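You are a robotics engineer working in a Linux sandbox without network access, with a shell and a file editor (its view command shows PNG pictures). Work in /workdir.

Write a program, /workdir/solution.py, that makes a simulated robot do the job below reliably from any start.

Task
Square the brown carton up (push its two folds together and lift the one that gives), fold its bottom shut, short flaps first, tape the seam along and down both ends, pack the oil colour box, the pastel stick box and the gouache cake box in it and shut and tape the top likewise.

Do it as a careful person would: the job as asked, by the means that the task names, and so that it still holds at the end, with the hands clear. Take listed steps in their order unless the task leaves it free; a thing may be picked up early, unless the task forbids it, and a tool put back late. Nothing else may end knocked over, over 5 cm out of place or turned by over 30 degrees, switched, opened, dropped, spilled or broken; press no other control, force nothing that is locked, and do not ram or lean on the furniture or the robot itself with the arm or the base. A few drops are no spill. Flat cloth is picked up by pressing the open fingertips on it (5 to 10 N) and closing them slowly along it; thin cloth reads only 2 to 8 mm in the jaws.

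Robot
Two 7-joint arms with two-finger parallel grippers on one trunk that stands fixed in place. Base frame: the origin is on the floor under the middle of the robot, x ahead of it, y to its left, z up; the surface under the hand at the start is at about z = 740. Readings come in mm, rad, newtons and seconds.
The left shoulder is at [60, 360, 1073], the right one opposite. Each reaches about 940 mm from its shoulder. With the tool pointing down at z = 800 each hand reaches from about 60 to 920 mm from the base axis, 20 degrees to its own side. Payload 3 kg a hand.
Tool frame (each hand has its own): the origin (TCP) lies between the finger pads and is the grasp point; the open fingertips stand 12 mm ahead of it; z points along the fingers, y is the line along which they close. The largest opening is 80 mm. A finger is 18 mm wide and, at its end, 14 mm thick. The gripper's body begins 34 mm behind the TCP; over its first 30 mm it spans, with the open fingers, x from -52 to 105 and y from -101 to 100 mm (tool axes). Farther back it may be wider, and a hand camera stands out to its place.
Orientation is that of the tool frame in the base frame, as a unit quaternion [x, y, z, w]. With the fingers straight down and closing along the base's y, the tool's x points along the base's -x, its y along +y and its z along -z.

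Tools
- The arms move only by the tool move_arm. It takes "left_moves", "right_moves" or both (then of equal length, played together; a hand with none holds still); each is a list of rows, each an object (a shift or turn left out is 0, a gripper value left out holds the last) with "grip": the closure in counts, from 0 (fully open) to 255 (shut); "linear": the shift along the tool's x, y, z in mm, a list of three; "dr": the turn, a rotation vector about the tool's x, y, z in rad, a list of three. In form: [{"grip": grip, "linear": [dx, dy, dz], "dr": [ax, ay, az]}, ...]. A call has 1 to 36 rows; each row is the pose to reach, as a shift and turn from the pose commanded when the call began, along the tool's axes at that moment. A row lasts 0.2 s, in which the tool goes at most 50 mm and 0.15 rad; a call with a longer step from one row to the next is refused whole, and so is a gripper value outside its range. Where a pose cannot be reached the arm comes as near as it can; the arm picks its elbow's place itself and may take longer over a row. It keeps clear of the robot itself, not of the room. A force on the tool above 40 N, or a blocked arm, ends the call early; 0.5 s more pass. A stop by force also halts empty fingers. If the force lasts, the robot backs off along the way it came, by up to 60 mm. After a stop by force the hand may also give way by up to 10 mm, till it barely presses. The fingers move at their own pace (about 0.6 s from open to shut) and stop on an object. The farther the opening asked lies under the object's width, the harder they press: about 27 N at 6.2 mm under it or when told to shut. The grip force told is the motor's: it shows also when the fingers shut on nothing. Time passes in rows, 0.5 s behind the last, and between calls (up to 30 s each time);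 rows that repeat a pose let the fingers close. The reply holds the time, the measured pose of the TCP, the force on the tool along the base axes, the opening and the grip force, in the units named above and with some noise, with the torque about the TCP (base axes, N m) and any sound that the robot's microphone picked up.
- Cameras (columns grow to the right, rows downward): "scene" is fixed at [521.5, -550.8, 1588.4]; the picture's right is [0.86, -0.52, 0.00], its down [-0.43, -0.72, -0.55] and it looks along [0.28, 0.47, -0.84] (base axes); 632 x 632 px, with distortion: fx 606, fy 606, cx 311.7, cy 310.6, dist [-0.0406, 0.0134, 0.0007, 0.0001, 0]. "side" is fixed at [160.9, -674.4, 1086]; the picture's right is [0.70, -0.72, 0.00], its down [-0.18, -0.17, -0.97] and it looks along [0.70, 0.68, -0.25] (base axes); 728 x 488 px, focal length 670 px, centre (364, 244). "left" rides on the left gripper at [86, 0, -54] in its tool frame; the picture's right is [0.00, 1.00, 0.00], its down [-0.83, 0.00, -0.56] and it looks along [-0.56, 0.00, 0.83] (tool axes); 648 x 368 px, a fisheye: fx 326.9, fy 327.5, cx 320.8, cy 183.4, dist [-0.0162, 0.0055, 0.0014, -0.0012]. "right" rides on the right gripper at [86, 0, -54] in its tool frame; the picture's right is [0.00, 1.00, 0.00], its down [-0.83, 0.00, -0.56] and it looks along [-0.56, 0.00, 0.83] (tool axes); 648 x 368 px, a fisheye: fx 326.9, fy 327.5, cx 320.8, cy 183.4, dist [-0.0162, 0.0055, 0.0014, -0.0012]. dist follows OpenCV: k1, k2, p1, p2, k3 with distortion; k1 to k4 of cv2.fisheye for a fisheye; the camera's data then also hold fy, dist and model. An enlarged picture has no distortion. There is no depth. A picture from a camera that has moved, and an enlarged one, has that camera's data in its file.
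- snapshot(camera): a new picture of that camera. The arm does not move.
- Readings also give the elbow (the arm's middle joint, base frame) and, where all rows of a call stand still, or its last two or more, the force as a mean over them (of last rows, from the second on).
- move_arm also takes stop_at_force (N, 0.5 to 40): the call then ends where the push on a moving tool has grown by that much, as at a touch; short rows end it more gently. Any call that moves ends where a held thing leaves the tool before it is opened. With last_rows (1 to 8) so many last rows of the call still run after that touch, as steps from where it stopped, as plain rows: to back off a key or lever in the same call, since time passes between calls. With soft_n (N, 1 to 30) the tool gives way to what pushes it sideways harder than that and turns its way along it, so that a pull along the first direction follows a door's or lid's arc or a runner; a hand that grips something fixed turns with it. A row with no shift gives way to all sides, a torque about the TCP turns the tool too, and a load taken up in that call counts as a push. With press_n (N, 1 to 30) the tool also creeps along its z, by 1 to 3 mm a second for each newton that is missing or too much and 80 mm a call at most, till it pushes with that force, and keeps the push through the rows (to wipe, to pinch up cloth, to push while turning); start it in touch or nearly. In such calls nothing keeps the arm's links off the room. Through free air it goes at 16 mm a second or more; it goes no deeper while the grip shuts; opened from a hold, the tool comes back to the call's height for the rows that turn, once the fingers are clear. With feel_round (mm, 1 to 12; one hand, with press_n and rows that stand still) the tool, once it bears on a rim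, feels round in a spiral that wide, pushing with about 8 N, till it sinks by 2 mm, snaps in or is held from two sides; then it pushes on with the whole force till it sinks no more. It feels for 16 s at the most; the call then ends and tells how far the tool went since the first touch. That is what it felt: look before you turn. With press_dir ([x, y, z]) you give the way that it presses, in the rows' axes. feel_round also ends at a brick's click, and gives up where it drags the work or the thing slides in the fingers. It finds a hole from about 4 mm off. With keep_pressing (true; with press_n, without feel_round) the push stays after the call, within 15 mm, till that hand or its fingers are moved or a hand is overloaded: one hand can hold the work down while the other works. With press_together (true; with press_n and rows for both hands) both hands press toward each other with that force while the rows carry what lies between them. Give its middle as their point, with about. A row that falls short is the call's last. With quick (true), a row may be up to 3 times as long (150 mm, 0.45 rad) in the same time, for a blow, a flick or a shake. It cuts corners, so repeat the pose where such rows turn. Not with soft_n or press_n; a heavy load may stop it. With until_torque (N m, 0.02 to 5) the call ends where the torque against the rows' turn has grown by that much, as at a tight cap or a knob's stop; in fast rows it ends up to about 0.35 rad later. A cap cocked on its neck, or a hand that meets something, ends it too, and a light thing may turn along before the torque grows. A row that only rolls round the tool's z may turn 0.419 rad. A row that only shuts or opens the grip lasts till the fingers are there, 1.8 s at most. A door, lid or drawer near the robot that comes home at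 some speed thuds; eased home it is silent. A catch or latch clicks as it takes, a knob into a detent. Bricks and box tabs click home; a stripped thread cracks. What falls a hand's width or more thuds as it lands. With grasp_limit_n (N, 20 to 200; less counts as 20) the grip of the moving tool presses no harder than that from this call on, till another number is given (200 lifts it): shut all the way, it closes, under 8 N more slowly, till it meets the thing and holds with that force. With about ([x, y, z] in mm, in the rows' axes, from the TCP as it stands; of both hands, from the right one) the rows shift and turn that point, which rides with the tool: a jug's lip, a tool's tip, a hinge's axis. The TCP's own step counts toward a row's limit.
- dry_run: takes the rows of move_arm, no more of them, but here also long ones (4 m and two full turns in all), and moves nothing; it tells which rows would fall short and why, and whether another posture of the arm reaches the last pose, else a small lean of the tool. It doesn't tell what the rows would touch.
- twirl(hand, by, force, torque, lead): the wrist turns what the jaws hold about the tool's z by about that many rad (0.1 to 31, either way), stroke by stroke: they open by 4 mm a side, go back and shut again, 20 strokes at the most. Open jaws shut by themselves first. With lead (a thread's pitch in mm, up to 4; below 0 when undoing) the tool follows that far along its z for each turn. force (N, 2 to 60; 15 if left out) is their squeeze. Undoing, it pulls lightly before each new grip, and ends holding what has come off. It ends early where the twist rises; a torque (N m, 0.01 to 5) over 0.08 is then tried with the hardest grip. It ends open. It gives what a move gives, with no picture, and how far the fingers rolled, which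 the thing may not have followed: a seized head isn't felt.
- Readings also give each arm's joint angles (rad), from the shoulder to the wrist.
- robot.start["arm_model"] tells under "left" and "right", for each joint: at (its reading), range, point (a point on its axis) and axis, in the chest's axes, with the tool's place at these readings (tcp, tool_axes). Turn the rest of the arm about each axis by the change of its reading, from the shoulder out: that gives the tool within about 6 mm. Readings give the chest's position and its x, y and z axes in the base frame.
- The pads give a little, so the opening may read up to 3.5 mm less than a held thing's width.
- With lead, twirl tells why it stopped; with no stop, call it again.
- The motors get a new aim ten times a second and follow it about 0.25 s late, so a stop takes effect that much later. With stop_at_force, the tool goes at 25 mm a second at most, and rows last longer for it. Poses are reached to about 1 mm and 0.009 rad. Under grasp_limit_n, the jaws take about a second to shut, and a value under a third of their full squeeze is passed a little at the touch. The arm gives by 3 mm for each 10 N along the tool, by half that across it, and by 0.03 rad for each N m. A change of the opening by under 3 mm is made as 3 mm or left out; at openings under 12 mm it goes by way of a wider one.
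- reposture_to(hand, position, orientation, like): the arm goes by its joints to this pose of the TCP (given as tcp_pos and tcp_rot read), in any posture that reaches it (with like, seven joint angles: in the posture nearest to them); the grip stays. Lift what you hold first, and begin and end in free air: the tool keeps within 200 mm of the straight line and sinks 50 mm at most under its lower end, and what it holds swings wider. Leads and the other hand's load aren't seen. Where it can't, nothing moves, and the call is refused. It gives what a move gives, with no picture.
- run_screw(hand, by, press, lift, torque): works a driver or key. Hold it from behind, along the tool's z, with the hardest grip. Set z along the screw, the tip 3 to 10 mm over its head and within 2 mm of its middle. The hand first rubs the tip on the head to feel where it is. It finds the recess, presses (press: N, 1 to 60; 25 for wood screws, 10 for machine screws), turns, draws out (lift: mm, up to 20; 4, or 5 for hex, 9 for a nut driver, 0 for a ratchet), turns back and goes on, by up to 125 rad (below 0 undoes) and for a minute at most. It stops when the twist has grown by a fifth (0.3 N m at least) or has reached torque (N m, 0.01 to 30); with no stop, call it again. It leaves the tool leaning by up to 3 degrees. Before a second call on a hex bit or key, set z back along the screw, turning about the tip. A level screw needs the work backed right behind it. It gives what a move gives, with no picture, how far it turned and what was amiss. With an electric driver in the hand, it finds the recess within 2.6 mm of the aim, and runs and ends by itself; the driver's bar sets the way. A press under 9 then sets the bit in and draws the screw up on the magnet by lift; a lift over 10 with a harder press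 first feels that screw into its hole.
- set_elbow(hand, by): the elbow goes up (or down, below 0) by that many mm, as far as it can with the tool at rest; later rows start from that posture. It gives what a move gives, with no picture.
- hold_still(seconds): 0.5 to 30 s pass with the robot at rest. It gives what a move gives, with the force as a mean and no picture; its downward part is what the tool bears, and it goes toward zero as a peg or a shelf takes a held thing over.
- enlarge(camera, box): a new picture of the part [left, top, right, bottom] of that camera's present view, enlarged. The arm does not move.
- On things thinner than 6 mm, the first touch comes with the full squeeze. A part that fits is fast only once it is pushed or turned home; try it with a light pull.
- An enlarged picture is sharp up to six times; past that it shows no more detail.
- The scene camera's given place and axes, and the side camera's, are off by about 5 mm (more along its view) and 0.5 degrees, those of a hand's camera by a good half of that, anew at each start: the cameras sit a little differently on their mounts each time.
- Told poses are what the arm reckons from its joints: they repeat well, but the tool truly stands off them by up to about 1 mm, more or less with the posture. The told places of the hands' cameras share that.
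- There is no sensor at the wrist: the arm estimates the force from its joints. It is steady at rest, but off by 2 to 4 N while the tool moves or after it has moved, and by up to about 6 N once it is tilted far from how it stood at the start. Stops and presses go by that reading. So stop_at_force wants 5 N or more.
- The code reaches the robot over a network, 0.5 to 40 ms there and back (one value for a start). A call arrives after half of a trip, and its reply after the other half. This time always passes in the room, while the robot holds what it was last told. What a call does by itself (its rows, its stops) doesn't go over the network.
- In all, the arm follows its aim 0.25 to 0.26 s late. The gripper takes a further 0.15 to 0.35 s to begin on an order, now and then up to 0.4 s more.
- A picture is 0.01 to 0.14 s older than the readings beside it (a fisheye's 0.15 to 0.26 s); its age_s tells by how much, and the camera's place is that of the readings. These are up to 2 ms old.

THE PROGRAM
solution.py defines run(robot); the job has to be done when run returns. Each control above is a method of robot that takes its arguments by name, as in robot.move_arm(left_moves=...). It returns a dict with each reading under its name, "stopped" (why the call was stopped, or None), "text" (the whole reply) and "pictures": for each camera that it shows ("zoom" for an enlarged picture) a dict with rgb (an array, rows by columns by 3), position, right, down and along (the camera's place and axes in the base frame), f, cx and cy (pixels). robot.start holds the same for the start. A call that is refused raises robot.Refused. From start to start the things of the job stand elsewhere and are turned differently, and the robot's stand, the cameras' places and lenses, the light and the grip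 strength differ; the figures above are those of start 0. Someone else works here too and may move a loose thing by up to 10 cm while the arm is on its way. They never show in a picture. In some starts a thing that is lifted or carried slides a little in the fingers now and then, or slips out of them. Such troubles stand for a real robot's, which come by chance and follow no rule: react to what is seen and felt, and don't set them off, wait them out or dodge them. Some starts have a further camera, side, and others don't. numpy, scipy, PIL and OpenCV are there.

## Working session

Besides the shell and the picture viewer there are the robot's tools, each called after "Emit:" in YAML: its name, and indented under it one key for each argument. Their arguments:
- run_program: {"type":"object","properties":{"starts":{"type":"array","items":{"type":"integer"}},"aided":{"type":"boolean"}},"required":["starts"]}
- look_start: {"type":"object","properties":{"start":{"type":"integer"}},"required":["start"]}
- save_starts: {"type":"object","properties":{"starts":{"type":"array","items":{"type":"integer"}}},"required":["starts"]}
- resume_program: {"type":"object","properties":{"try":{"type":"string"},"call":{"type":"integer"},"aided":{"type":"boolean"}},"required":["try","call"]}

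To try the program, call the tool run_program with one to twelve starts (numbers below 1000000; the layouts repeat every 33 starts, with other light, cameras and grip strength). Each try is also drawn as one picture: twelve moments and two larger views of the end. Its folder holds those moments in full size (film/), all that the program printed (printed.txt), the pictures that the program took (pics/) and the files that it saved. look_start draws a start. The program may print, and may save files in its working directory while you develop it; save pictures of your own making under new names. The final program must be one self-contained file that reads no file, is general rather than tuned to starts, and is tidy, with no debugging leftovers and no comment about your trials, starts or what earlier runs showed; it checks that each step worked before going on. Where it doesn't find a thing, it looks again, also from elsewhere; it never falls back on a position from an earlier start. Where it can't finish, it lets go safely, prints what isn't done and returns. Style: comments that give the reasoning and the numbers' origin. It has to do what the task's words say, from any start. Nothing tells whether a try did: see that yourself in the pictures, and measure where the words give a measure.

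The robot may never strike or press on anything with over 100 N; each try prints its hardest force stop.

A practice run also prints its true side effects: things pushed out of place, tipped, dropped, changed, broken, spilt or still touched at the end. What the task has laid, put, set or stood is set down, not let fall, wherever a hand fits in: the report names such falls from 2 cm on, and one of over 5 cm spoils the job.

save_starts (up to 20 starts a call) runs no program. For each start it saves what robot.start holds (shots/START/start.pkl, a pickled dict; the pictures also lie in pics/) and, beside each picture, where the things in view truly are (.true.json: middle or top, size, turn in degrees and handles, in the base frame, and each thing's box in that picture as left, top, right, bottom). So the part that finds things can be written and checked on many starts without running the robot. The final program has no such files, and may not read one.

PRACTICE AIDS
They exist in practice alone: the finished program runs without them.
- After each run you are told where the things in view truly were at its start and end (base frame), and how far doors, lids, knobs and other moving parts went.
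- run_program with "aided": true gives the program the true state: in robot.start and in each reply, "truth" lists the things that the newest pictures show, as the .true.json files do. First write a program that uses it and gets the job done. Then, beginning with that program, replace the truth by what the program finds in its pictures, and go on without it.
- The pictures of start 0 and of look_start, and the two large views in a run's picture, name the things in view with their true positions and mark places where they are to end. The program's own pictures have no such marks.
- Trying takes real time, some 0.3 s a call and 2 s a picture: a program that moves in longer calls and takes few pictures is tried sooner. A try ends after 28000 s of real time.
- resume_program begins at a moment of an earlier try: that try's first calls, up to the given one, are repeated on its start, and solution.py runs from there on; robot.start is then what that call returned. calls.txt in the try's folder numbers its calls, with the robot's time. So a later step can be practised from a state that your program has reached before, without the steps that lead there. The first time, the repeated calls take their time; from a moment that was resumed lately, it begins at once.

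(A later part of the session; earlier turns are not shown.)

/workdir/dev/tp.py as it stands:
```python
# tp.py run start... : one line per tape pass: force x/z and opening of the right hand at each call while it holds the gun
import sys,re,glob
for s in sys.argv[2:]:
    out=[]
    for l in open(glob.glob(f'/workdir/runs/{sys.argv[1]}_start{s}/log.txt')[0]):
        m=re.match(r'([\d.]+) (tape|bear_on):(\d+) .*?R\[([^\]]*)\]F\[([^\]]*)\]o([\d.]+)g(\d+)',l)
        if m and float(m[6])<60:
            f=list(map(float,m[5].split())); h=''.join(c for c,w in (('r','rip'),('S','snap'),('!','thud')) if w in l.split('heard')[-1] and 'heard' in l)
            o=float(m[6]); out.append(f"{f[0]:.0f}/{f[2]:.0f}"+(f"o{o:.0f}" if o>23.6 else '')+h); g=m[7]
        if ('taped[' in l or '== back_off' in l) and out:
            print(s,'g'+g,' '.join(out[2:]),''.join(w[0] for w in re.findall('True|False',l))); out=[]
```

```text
truly, at the start (base frame, mm): brown carton middle [750.0, -240.0, 742.0], turned -105.0 degrees; oil colour box middle [671.0, -39.0, 755.0], turned 165.0 degrees; brown carton inside top [709.0, -229.0, 818.0], turned -105.0 degrees; pastel stick box middle [742.0, 87.0, 753.0], turned 179.0 degrees; gouache cake box middle [861.0, -38.0, 751.0], turned -52.0 degrees; brown carton back bottom flap middle [628.0, -362.0, 751.0], turned to 0.0 degrees (shut 90.0, open 0.0); brown carton right bottom flap middle [622.0, -397.0, 744.0], turned to -0.0 degrees (shut 90.0, open 0.0); brown carton back wall middle [711.0, -385.0, 751.0], turned to 178.0 degrees (shut 90.0, open 0.0); brown carton right wall middle [702.0, -419.0, 744.0], turned to 2.0 degrees (shut 90.0, open 0.0); brown carton front bottom flap middle [666.0, -217.0, 742.0], turned to 0.0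 degrees (shut 90.0, open 0.0); brown carton left bottom flap middle [679.0, -185.0, 748.0], turned to 0.0 degrees (shut 90.0, open 0.0); brown carton back top flap middle [794.0, -407.0, 751.0], turned to 0.0 degrees (shut 90.0, open 0.0); brown carton right top flap middle [782.0, -440.0, 744.0], turned to -0.0 degrees (shut 90.0, open 0.0); brown carton left wall middle [759.0, -206.0, 748.0], turned to 2.0 degrees (shut 90.0, open 0.0); brown carton front top flap middle [833.0, -262.0, 742.0], turned to 0.0 degrees (shut 90.0, open 0.0)
truly, at the end (base frame, mm): brown carton middle [680.0, 26.0, 790.0], turned -6.0 degrees; oil colour box middle [671.0, -50.0, 758.0], turned -96.0 degrees; brown carton inside top [672.0, -50.0, 748.0], turned -6.0 degrees; pastel stick box middle [670.0, -51.0, 786.0], turned -96.0 degrees; gouache cake box middle [670.0, -51.0, 810.0], turned 84.0 degrees; brown carton back top flap middle [670.0, -89.0, 838.0], turned to 90.3 degrees (shut 90.0, open 0.0); brown carton back wall middle [666.0, -127.0, 790.0], turned to 91.1 degrees (shut 90.0, open 0.0); brown carton left top flap middle [600.0, -42.0, 834.0], turned to 90.0 degrees (shut 90.0, open 0.0)
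truly, parts that move: brown carton back bottom flap turns from 90 (shut) to 0 (open) degrees: 0 at the start, -1.9 to 90.3 on the way, 90 at the end; brown carton right bottom flap turns from 90 (shut) to 0 (open) degrees: -0 at the start, -0 to 121.6 on the way, 89.7 at the end; brown carton back wall turns from 90 (shut) to 0 (open) degrees: 178 at the start, 46.7 to 178 on the way, 91.1 at the end; brown carton right wall turns from 90 (shut) to 0 (open) degrees: 2 at the start, 2 to 133.3 on the way, 88.9 at the end; brown carton front bottom flap turns from 90 (shut) to 0 (open) degrees: 0 at the start, -4.5 to 90.3 on the way, 90 at the end; brown carton left bottom flap turns from 90 (shut) to 0 (open) degrees: 0 at the start, 0 to 114.4 on the way, 89.7 at the end; brown carton back top flap turns from 90 (shut) to 0 (open) degrees: 0 at the start, -52.5 to 90.3 on the way, 90.3 at the end; brown carton right top flap turns from 90 (shut) to 0 (open) degrees: -0 at the start, -0 to 113.9 on the way, 90 at the end
The carton is packed, shut and taped.

start 262: the program ran to its end; ended at 1177 s after 688 calls; force stops 0; side effects: none; picture: runs/076_start262/film.png
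truly, at the start (base frame, mm): brown carton middle [646.0, -251.0, 742.0], turned -33.0 degrees; oil colour box middle [582.0, 41.0, 755.0], turned 171.0 degrees; brown carton inside top [624.0, -286.0, 818.0], turned -33.0 degrees; pastel stick box middle [767.0, -45.0, 753.0], turned -73.0 degrees; gouache cake box middle [787.0, 95.0, 751.0], turned 31.0 degrees; brown carton left bottom flap middle [572.0, -301.0, 748.0], turned to 0.0 degrees (shut 90.0, open 0.0); brown carton front bottom flap middle [600.0, -323.0, 742.0], turned to 0.0 degrees (shut 90.0, open 0.0); brown carton back bottom flap middle [725.0, -405.0, 751.0], turned to 0.0 degrees (shut 90.0, open 0.0); brown carton left wall middle [617.0, -232.0, 748.0], turned to 2.0 degrees (shut 90.0, open 0.0); red tape gun middle [704.0, -566.0, 769.0], turned 10.0 degrees; brown carton back wall middle [772.0, -332.0, 751.0], turned to 178.0 degrees (shut 90.0, open 0.0); brown carton left top flap middle [662.0, -162.0, 748.0], turned to 0.0 degrees (shut 90.0, open 0.0); brown carton front top flap middle [693.0, -178.0, 742.0], turned to 0.0 degrees (shut 90.0, open 0.0); brown carton back top flap middle [819.0, -260.0, 751.0], turned to 0.0 degrees (shut 90.0, open 0.0)
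truly, at the end (base frame, mm): brown carton middle [638.0, 57.0, 790.0], turned -6.0 degrees; oil colour box middle [632.0, -16.0, 758.0], turned 85.0 degrees; brown carton inside top [630.0, -19.0, 748.0], turned -6.0 degrees; pastel stick box middle [632.0, -17.0, 786.0], turned 84.0 degrees; gouache cake box middle [632.0, -18.0, 810.0], turned -96.0 degrees; brown carton back top flap middle [629.0, -58.0, 838.0], turned to 90.3 degrees (shut 90.0, open 0.0); brown carton back wall middle [625.0, -96.0, 790.0], turned to 91.0 degrees (shut 90.0, open 0.0); red tape gun middle [702.0, -568.0, 769.0], turned 7.0 degrees
truly, parts that move: brown carton left bottom flap turns from 90 (shut) to 0 (open) degrees: 0 at the start, 0 to 116.1 on the way, 89.7 at the end; brown carton front bottom flap turns from 90 (shut) to 0 (open) degrees: 0 at the start, -5.6 to 90.3 on the way, 90 at the end; brown carton back bottom flap turns from 90 (shut) to 0 (open) degrees: 0 at the start, -2 to 90.3 on the way, 90 at the end; brown carton left wall turns from 90 (shut) to 0 (open) degrees: 2 at the start, 2 to 133.1 on the way, 89 at the end; brown carton back wall turns from 90 (shut) to 0 (open) degrees: 178 at the start, 46.9 to 178 on the way, 91 at the end; brown carton left top flap turns from 90 (shut) to 0 (open) degrees: 0 at the start, 0 to 118.1 on the way, 90 at the end; brown carton front top flap turns from 90 (shut) to 0 (open) degrees: 0 at the start, -51.4 to 90.3 on the way, 90.3 at the end; brown carton back top flap turns from 90 (shut) to 0 (open) degrees: 0 at the start, -51.5 to 90.3 on the way, 90.3 at the end
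The carton is packed, shut and taped.

start 263: the program ran to its end; ended at 1347 s after 1193 calls; force stops 0; side effects: cp pans broken; picture: runs/076_start263/film.png
truly, at the start (base frame, mm): brown carton middle [612.0, -112.0, 742.0], turned -97.0 degrees; oil colour box middle [552.0, 205.0, 755.0], turned -77.0 degrees; brown carton inside top [570.0, -107.0, 818.0], turned -97.0 degrees; pastel stick box middle [641.0, 96.0, 753.0], turned -90.0 degrees; gouache cake box middle [676.0, 244.0, 751.0], turned -163.0 degrees; brown carton back bottom flap middle [507.0, -250.0, 751.0], turned to 0.0 degrees (shut 90.0, open 0.0); brown carton back wall middle [593.0, -261.0, 751.0], turned to 178.0 degrees (shut 90.0, open 0.0); brown carton right bottom flap middle [506.0, -285.0, 744.0], turned to -0.0 degrees (shut 90.0, open 0.0); brown carton back top flap middle [678.0, -272.0, 751.0], turned to 0.0 degrees (shut 90.0, open 0.0); brown carton front bottom flap middle [526.0, -101.0, 742.0], turned to 0.0 degrees (shut 90.0, open 0.0); brown carton left bottom flap middle [535.0, -67.0, 748.0], turned to 0.0 degrees (shut 90.0, open 0.0); brown carton left wall middle [616.0, -77.0, 748.0], turned to 2.0 degrees (shut 90.0, open 0.0); brown carton front top flap middle [698.0, -123.0, 742.0], turned to 0.0 degrees (shut 90.0, open 0.0); brown carton left top flap middle [698.0, -88.0, 748.0], turned to 0.0 degrees (shut 90.0, open 0.0); red tape gun middle [654.0, -466.0, 769.0], turned 10.0 degrees
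truly, at the end (base frame, mm): brown carton middle [612.0, -112.0, 742.0], turned -97.0 degrees; oil colour box middle [537.0, 254.0, 755.0], turned 0.0 degrees; brown carton inside top [570.0, -107.0, 818.0], turned -97.0 degrees; pastel stick box middle [657.0, 343.0, 753.0], turned 0.0 degrees; gouache cake box middle [694.0, 169.0, 751.0], turned -160.0 degrees; brown carton right bottom flap middle [506.0, -285.0, 744.0], turned to -0.0 degrees (shut 90.0, open 0.0); brown carton back bottom flap middle [507.0, -250.0, 751.0], turned to 0.0 degrees (shut 90.0, open 0.0); brown carton back wall middle [593.0, -261.0, 751.0], turned to 178.0 degrees (shut 90.0, open 0.0); red tape gun middle [654.0, -466.0, 769.0], turned 10.0 degrees; brown carton back top flap middle [678.0, -272.0, 751.0], turned to 0.0 degrees (shut 90.0, open 0.0)
truly, parts that move: brown carton back bottom flap turns from 90 (shut) to 0 (open) degrees: 0 at the start, 0 to 0 on the way, 0 at the end; brown carton back wall turns from 90 (shut) to 0 (open) degrees: 178 at the start, 178 to 178 on the way, 178 at the end; brown carton right bottom flap turns from 90 (shut) to 0 (open) degrees: -0 at the start, -0 to -0 on the way, -0 at the end; brown carton back top flap turns from 90 (shut) to 0 (open) degrees: 0 at the start, 0 to 0 on the way, 0 at the end; brown carton front bottom flap turns from 90 (shut) to 0 (open) degrees: 0 at the start, 0 to 0 on the way, 0 at the end; brown carton left bottom flap turns from 90 (shut) to 0 (open) degrees: 0 at the start, 0 to 0 on the way, 0 at the end; brown carton left wall turns from 90 (shut) to 0 (open) degrees: 2 at the start, 2 to 2 on the way, 2 at the end; brown carton front top flap turns from 90 (shut) to 0 (open) degrees: 0 at the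 start, 0 to 0 on the way, 0 at the end
While making room: the boxes could not be put aside
While making room: the boxes could not be put aside
While making room: the boxes could not be put aside
While making room: the boxes could not be put aside
While making room: the boxes could not be put aside
While making room: the boxes could not be put aside
While making room: the boxes could not be put aside
While making room: the boxes could not be put aside
Not done: making room; squaring the carton up; shutting and taping its bottom; turning it over; packing the boxes; shutting and taping its top; putting the tape gun back.
```

```bash
cd /workdir && cp -r src tmp/src_076
sed -i "s/if 'taped\[' in l and out:/if ('taped[' in l or '== back_off' in l) and out:/" dev/tp.py; python3 dev/tp.py 076 250 253 259 260 233 240 256 261 262 252 | cut -c1-170
```

```text
250 g25 5/-6 6/0 7/4 7/2 
250 g25 5/-5 6/5 8/3 
250 g26 6/-5 7/5 6/2 
250 g25 5/-6 7/3 7/3 
250 g25 4/-5 6/5 6/3 
250 g25 4/-6 6/6 7/3 
250 g25 6/-6 7/5 7/7 
250 g25 5/-5 5/4 7/2 
253 g30 4/-6 4/6 5/6 
259 g24 1/-0 2/10 3/13 
259 g24 1/-1 1/11 2/11 
259 g24 0/-0 2/9 2/10 
259 g24 -0/-3 0/11 3/10r 2/-1r 1/2 2/1 -5/-1r -2/-0r 2/-1 -2/-1S 1/-0 1/0 TTF
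259 g24 -0/-1 2/8r 4/8r 1/-2r 0/-0 2/-0 -7/-1r -3/1r 1/-1 -2/-1S 2/0 0/0 TTT
259 g24 0/-2 2/11r 3/8r 2/-1r -1/-1 1/1 -1/1 -6/1r -3/2rS -2/-2 -2/-2S 1/-1 -0/0 TTF
259 g24 1/-0 0/9 2/9 1/-2 -0/-2 0/-0 -3/-1 -5/0 -7/-1 -5/-1 -3/-2 -9/2 1/0 1/-0 FTT
259 g24 -0/-2 1/9 2/8 1/-1 2/-1 0/-0 -5/-1 -8/1 -3/1 -3/-3 -11/-0 1/-0 0/-0 FTT
259 g24 0/-2 1/8 1/8 1/-1 1/-1 2/-1 -3/-2 -7/-1 -4/-0 -2/-2 -7/1 1/-1 -1/0 FTT
260 g40 -0/-6 4/-7 3/-7 2/-6 2/-6 3/-7 3/-6 14/-6o36 
260 g40 -0/-6 7/-7 1/-8r 1/-6 0/-7 1/-2r 1/1 1/3r -1/-8r -0/-8 -1/-7 -6/-8r -9/-7 -5/-5r -3/-6 -5/-9S -0/-7 -0/-7 TTT
260 g31  
260 g40 0/-8 7/-7r 1/-7rS 1/-5 0/-4 1/2r 1/-0r 0/-9r -0/-7 -0/-6 -11/-6r -6/-8rS -2/-8 -6/-6S 2/-6 -0/-7 TTT
233 g21 2/-7 2/2r 4/2r 2/-7r 0/-5 1/-6 -5/-6r -4/-6r 0/-7 -2/-6S 3/-6 1/-4 TTF
233 g21 2/-7 3/-0r 3/2 3/4r 2/-6r 2/-5 1/-5 -5/-6r -6/-6 -2/-4r 1/-6 -2/-6 -8/-0 2/-7 2/-6S TTT
233 g21 1/-7 3/3r 3/4r 2/-6r 2/-6 1/-6 -5/-6r -2/-5rS 0/-6 -1/-6S 2/-6 1/-6 TTF
233 g21 1/-6 2/2r 3/3r 2/-6r 2/-7 2/-6 -6/-5r -4/-4rS -1/-7 -2/-5S 2/-6 1/-5 TTT
240 g37 1/-6 8/-7 1/-4r 0/-5 1/2r 1/4 4/6r 1/-6r 4/-4 1/-6 -10/-4r -6/-4r 0/-6 -2/-4S 2/-6 1/-4 TTT
240 g38 2/-6 7/-5r 3/-4rS 3/3 2/5r 2/-5r 0/-4 2/-4 -2/-3r -5/-4 -5/-4rS -3/-5 -4/-4S 2/-6 2/-7 TTT
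256 g44 -5/-11 3/-10 -5/-10r -5/0r -4/0r -6/-10r -6/-9 -6/-10 -8/-10r -13/-9 -10/-9r -8/-10 -10/-10S -6/-10 -5/-9 TTT
256 g44 -6/-9 1/-9r -5/-9rS -6/-0r -4/-2r -5/-12r -5/-8 -4/-9 -14/-11r -13/-8rS -10/-10 -10/-10S -6/-10 -6/-10 TTT
261 g38 -0/-6 8/-5 1/-5r 0/1r 1/4 2/4r 1/-7r 0/-4 -0/-4 -7/-6r -5/-3r -2/-6 -6/-5S 2/-5 2/-4 TTT
261 g38 0/-5 9/-6r 1/-5rS 1/2 1/4 4/6r 2/-6r 1/-5 1/-4 -4/-6r -6/-6 -4/-2rS -2/-6 -3/-7S 2/-3 2/-4 TTT
262 g26 -2/-3 -1/8r 1/9r -1/-4r -1/-2 -1/-3 -7/-3r -9/-3 -6/-2r -3/-4 -6/-2S -2/-2 -2/-4 TFF
262 g26 -2/-2 0/1 0/5r -0/5r -0/-3r -0/-2 -0/-3 -10/-2r -8/-3r -1/-2 -3/-4S 1/-2 -0/-3 TTT
262 g26 -1/-3 -1/2r -1/7 -0/5r -1/-3r -1/-3 -2/-3 -9/-4r -8/-2rS -3/-5 -5/-5S -1/-3 -1/-3 TTF
262 g26 -1/-3 -2/0 -2/4r -1/6 0/5r -1/-3r -1/-4 -1/-2 -10/-2r -8/-2rS -3/-3 -4/-4S -2/-3 -2/-2 TTT
252 g26  
252 g37 2/-2 8/-1 2/-2r 2/0r 2/5 3/7r 1/-2r 2/-2 1/-2 -5/-1r -3/-0r -1/-2 -5/-1S 3/-2 2/-2 TTT
252 g36 2/-1 10/-2r 2/-2rS 1/1r 2/6 4/6r 2/-1r 1/-0 1/-1 -5/-1r -3/0rS -2/-2 -2/-0S 2/-1 1/-2 TTT
```

```bash
cd /workdir && dev/lg 076:263 "." 3000 150 | sed -E 's/ C\[.*//' | awk '$1>50 && $1<112 || /box\[/ && n++<14' | cut -c1-130 | head -75
```

```text
 # 2 box[1] ('oil', array([552. , 205.9, -77.1])) ERR [-0. 0.9 -0.1]
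 # 3 box[1] ('oil', array([536.7, 254.6, -0.2])) ERR [-0.3 0.6 -0.2]
 # 4 box[1] ('gou', array([675.3, 244.5, 16.9])) ERR [-0.7 0.5 -0.1]
51.1 pick:1025 L[675.6 244.2 758.5]F[0.2 0.8 -1.5]o63.8g0m59
52.8 pick:1026 L[675.5 244.1 758.6]F[0. 1.5 -2.]o37.9g20m59
53.9 pick:1032 L[675.5 244.1 758.6]F[0.5 1.6 -2.1]o63.8g0m59
55.2 pick:1033 L[675.6 243.9 859.3]F[1.4 1.1 -2.1]o63.8g0m61
56.2 shoot:801 L[675.7 244. 859.]F[1.2 1. -2.3]o63.8g0m61 R[500.2 -379.8 1100.1]F[-0.2 -0.3 0.]o79.9g0m41
 # 5 box[1] ('gou', array([675.8, 243.6, 13.7])) ERR [-0.2 0.6 -3.3]
57.6 pick:1015 L[675.7 243.3 859.1]F[0.9 -0.1 -2.8]o63.8g0m58
58.7 shoot:801 L[675.6 243.1 859.1]F[1. -0.1 -2.8]o63.8g0m58 R[500.2 -379.9 1100.1]F[-0.2 -0.3 0.1]o79.9g0m41
 # 6 box[1] ('gou', array([676. , 241.2, 16.7])) ERR [0. -1.8 -0.3]
60.2 pick:1024 L[676. 241. 790.4]F[0.3 1.3 -1.]o63.8g0m62
62.0 pick:1025 L[676. 241.2 758.1]F[-0.6 -0.9 -1.3]o63.8g0m59
63.6 pick:1026 L[676. 241.2 758.2]F[-1. -1. 0.1]o36.2g22m59
64.8 pick:1032 L[675.9 241.2 758.2]F[-0.8 -0.8 -1.1]o64.3g0m59
65.9 pick:1033 L[675.7 241.8 859.1]F[-0.7 1.3 -1.8]o64.3g0m61
67.0 shoot:801 L[675.9 241.6 858.7]F[-0.5 1.4 -1.7]o64.3g0m61 R[500.2 -379.9 1100.1]F[0.1 -0.1 -0.1]o79.9g0m41
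 # 7 box[1] ('gou', array([676.8, 238.7, 16.4])) ERR [-0.2 -1.3 -0.6]
68.3 pick:1015 L[677.1 239.3 858.5]F[0.5 -0.4 -2.2]o64.3g0m61
69.4 shoot:801 L[677.2 239.4 858.7]F[0.4 -0.6 -2.4]o64.3g0m61 R[500.2 -379.9 1100.1]F[0. 0. -0.2]o79.9g0m41
 # 8 box[1] ('gou', array([676.4, 240.9, 13.])) ERR [-0.6 0.9 -4.]
70.8 pick:1024 L[676.4 240.5 790.9]F[-0.7 0. -1.4]o64.3g0m59
72.7 pick:1025 L[676.5 240.3 759.2]F[1.6 0.1 0.3]o64.3g0m58
74.3 pick:1026 L[676.5 240.3 759.2]F[1.7 0. 0.3]o37.0g22m58
75.5 pick:1032 L[676.5 240.3 759.2]F[1.7 0.1 0.4]o64.1g0m58
76.6 pick:1033 L[675.9 240.3 858.8]F[0.9 -1.1 -3.]o64.1g0m58
77.6 shoot:801 L[676.2 240.4 858.5]F[0.3 -1.5 -2.]o64.1g0m58 R[500.1 -379.9 1100.1]F[-0.4 0.5 0.5]o79.9g0m41
 # 9 box[1] ('gou', array([677.1, 237.6, 15.8])) ERR [0.1 -2.4 -0.2]
79.1 pick:1015 L[676.7 237. 858.9]F[-0.1 0.9 -1.8]o64.1g0m61
80.1 shoot:801 L[676.7 237. 858.9]F[-0.2 0.8 -1.8]o64.1g0m61 R[500.2 -379.9 1100.1]F[-0.1 0.4 0.5]o79.9g0m41
 # 10 box[1] ('gou', array([676.7, 239.5, 13.2])) ERR [-0.3 -0.5 -2.8]
81.5 pick:1024 L[677.9 239.5 790.9]F[0.6 0.9 -2.1]o64.1g0m59
83.3 pick:1025 L[677.6 239.6 759.]F[1. 0. -2.2]o64.1g0m59
85.2 pick:1026 L[677.6 239.7 759.]F[0.8 -0.2 -2.3]o36.7g22m59
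86.3 pick:1032 L[677.6 239.7 759.]F[1.1 0. -2.2]o63.6g0m59
87.5 pick:1033 L[676.4 239.3 859.1]F[0.8 1.6 -1.9]o63.6g0m59
88.5 shoot:801 L[676.6 239.4 858.9]F[-0.1 1.9 -2.2]o63.6g0m59 R[500.1 -379.9 1100.1]F[-0.6 0.6 0.]o79.9g0m41
 # 11 box[1] ('gou', array([677.1, 237. , 15.5])) ERR [0.1 -2. -0.5]
89.9 pick:1015 L[677.5 237.1 858.9]F[-0.7 1.2 -0.7]o63.6g0m61
91.0 shoot:801 L[677.5 237.1 859.]F[-0.6 1.2 -0.7]o63.6g0m61 R[500.2 -379.9 1100.1]F[-0.7 0.6 -0.1]o79.9g0m41
 # 12 box[1] ('gou', array([676.9, 239.2, 13.4])) ERR [-0.1 0.2 -2.6]
92.3 pick:1024 L[676.9 238.5 790.5]F[-0.1 1.1 -1.6]o63.6g0m59
94.2 pick:1025 L[677. 238.7 759.3]F[0.6 1.1 -1.7]o63.6g0m59
96.0 pick:1026 L[676.8 238.6 759.3]F[1.6 -0.1 -2.8]o36.0g22m59
97.2 pick:1032 L[676.8 238.6 759.3]F[1.7 -0.1 -2.8]o64.1g0m59
98.3 pick:1033 L[676.5 239.3 859.4]F[0.5 0.7 -2.8]o64.1g0m59
99.3 shoot:801 L[676.7 239.2 859.]F[0.3 0.5 -2.5]o64.1g0m59 R[500.2 -379.9 1100.1]F[0.1 0.5 -0.4]o79.9g0m41
 # 13 box[1] ('gou', array([677.9, 237. , 13.6])) ERR [-0.1 -1. 0.6]
100.8 pick:1015 L[678. 237. 858.7]F[1. 1.4 -0.7]o64.1g0m59
101.8 shoot:801 L[678. 237.1 858.8]F[1.1 1.4 -0.7]o64.1g0m59 R[500.2 -379.9 1100.1]F[0. 0.5 -0.3]o79.9g0m41
 # 14 box[1] ('gou', array([677.2, 239.2, 15.7])) ERR [-0.8 1.2 2.7]
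103.4 pick:1024 L[677.5 239.1 791.]F[-0.3 0.8 -2.]o64.1g0m61
105.2 pick:1025 L[677.3 239.5 759.5]F[0.2 0.7 -1.]o64.1g0m59
106.9 pick:1026 L[677.3 239.5 759.6]F[0.2 0.7 -0.7]o36.5g22m59
108.0 pick:1032 L[677.3 239.5 759.6]F[0.2 0.9 -0.9]o63.6g0m59
109.2 pick:1033 L[676.5 239.1 859.1]F[1.2 0.6 -3.9]o63.6g0m62
110.2 shoot:801 L[676.7 239.1 858.9]F[0.2 0.3 -3.7]o63.6g0m62 R[500.2 -379.9 1100.1]F[0.8 1.1 0.7]o79.9g0m41
 # 15 box[1] ('gou', array([677.6, 237.3, 13.8])) ERR [-0.4 -1.7 -0.2]
111.6 pick:1015 L[677.5 237.2 858.8]F[1.6 -1.2 -2.6]o63.6g0m59
```

```bash
cd /workdir; wc src/*.py
```

```text
   283   1630  12942 src/a_base.py
   124    844   6886 src/b_eyes.py
   504   3356  26146 src/b_sight.py
   865   5997  48924 src/c_steps.py
    22    100    984 src/d_run.py
    32    150   1411 src/y_run.py
    93    829   6672 src/z_dev.py
  1923  12906 103965 total
```

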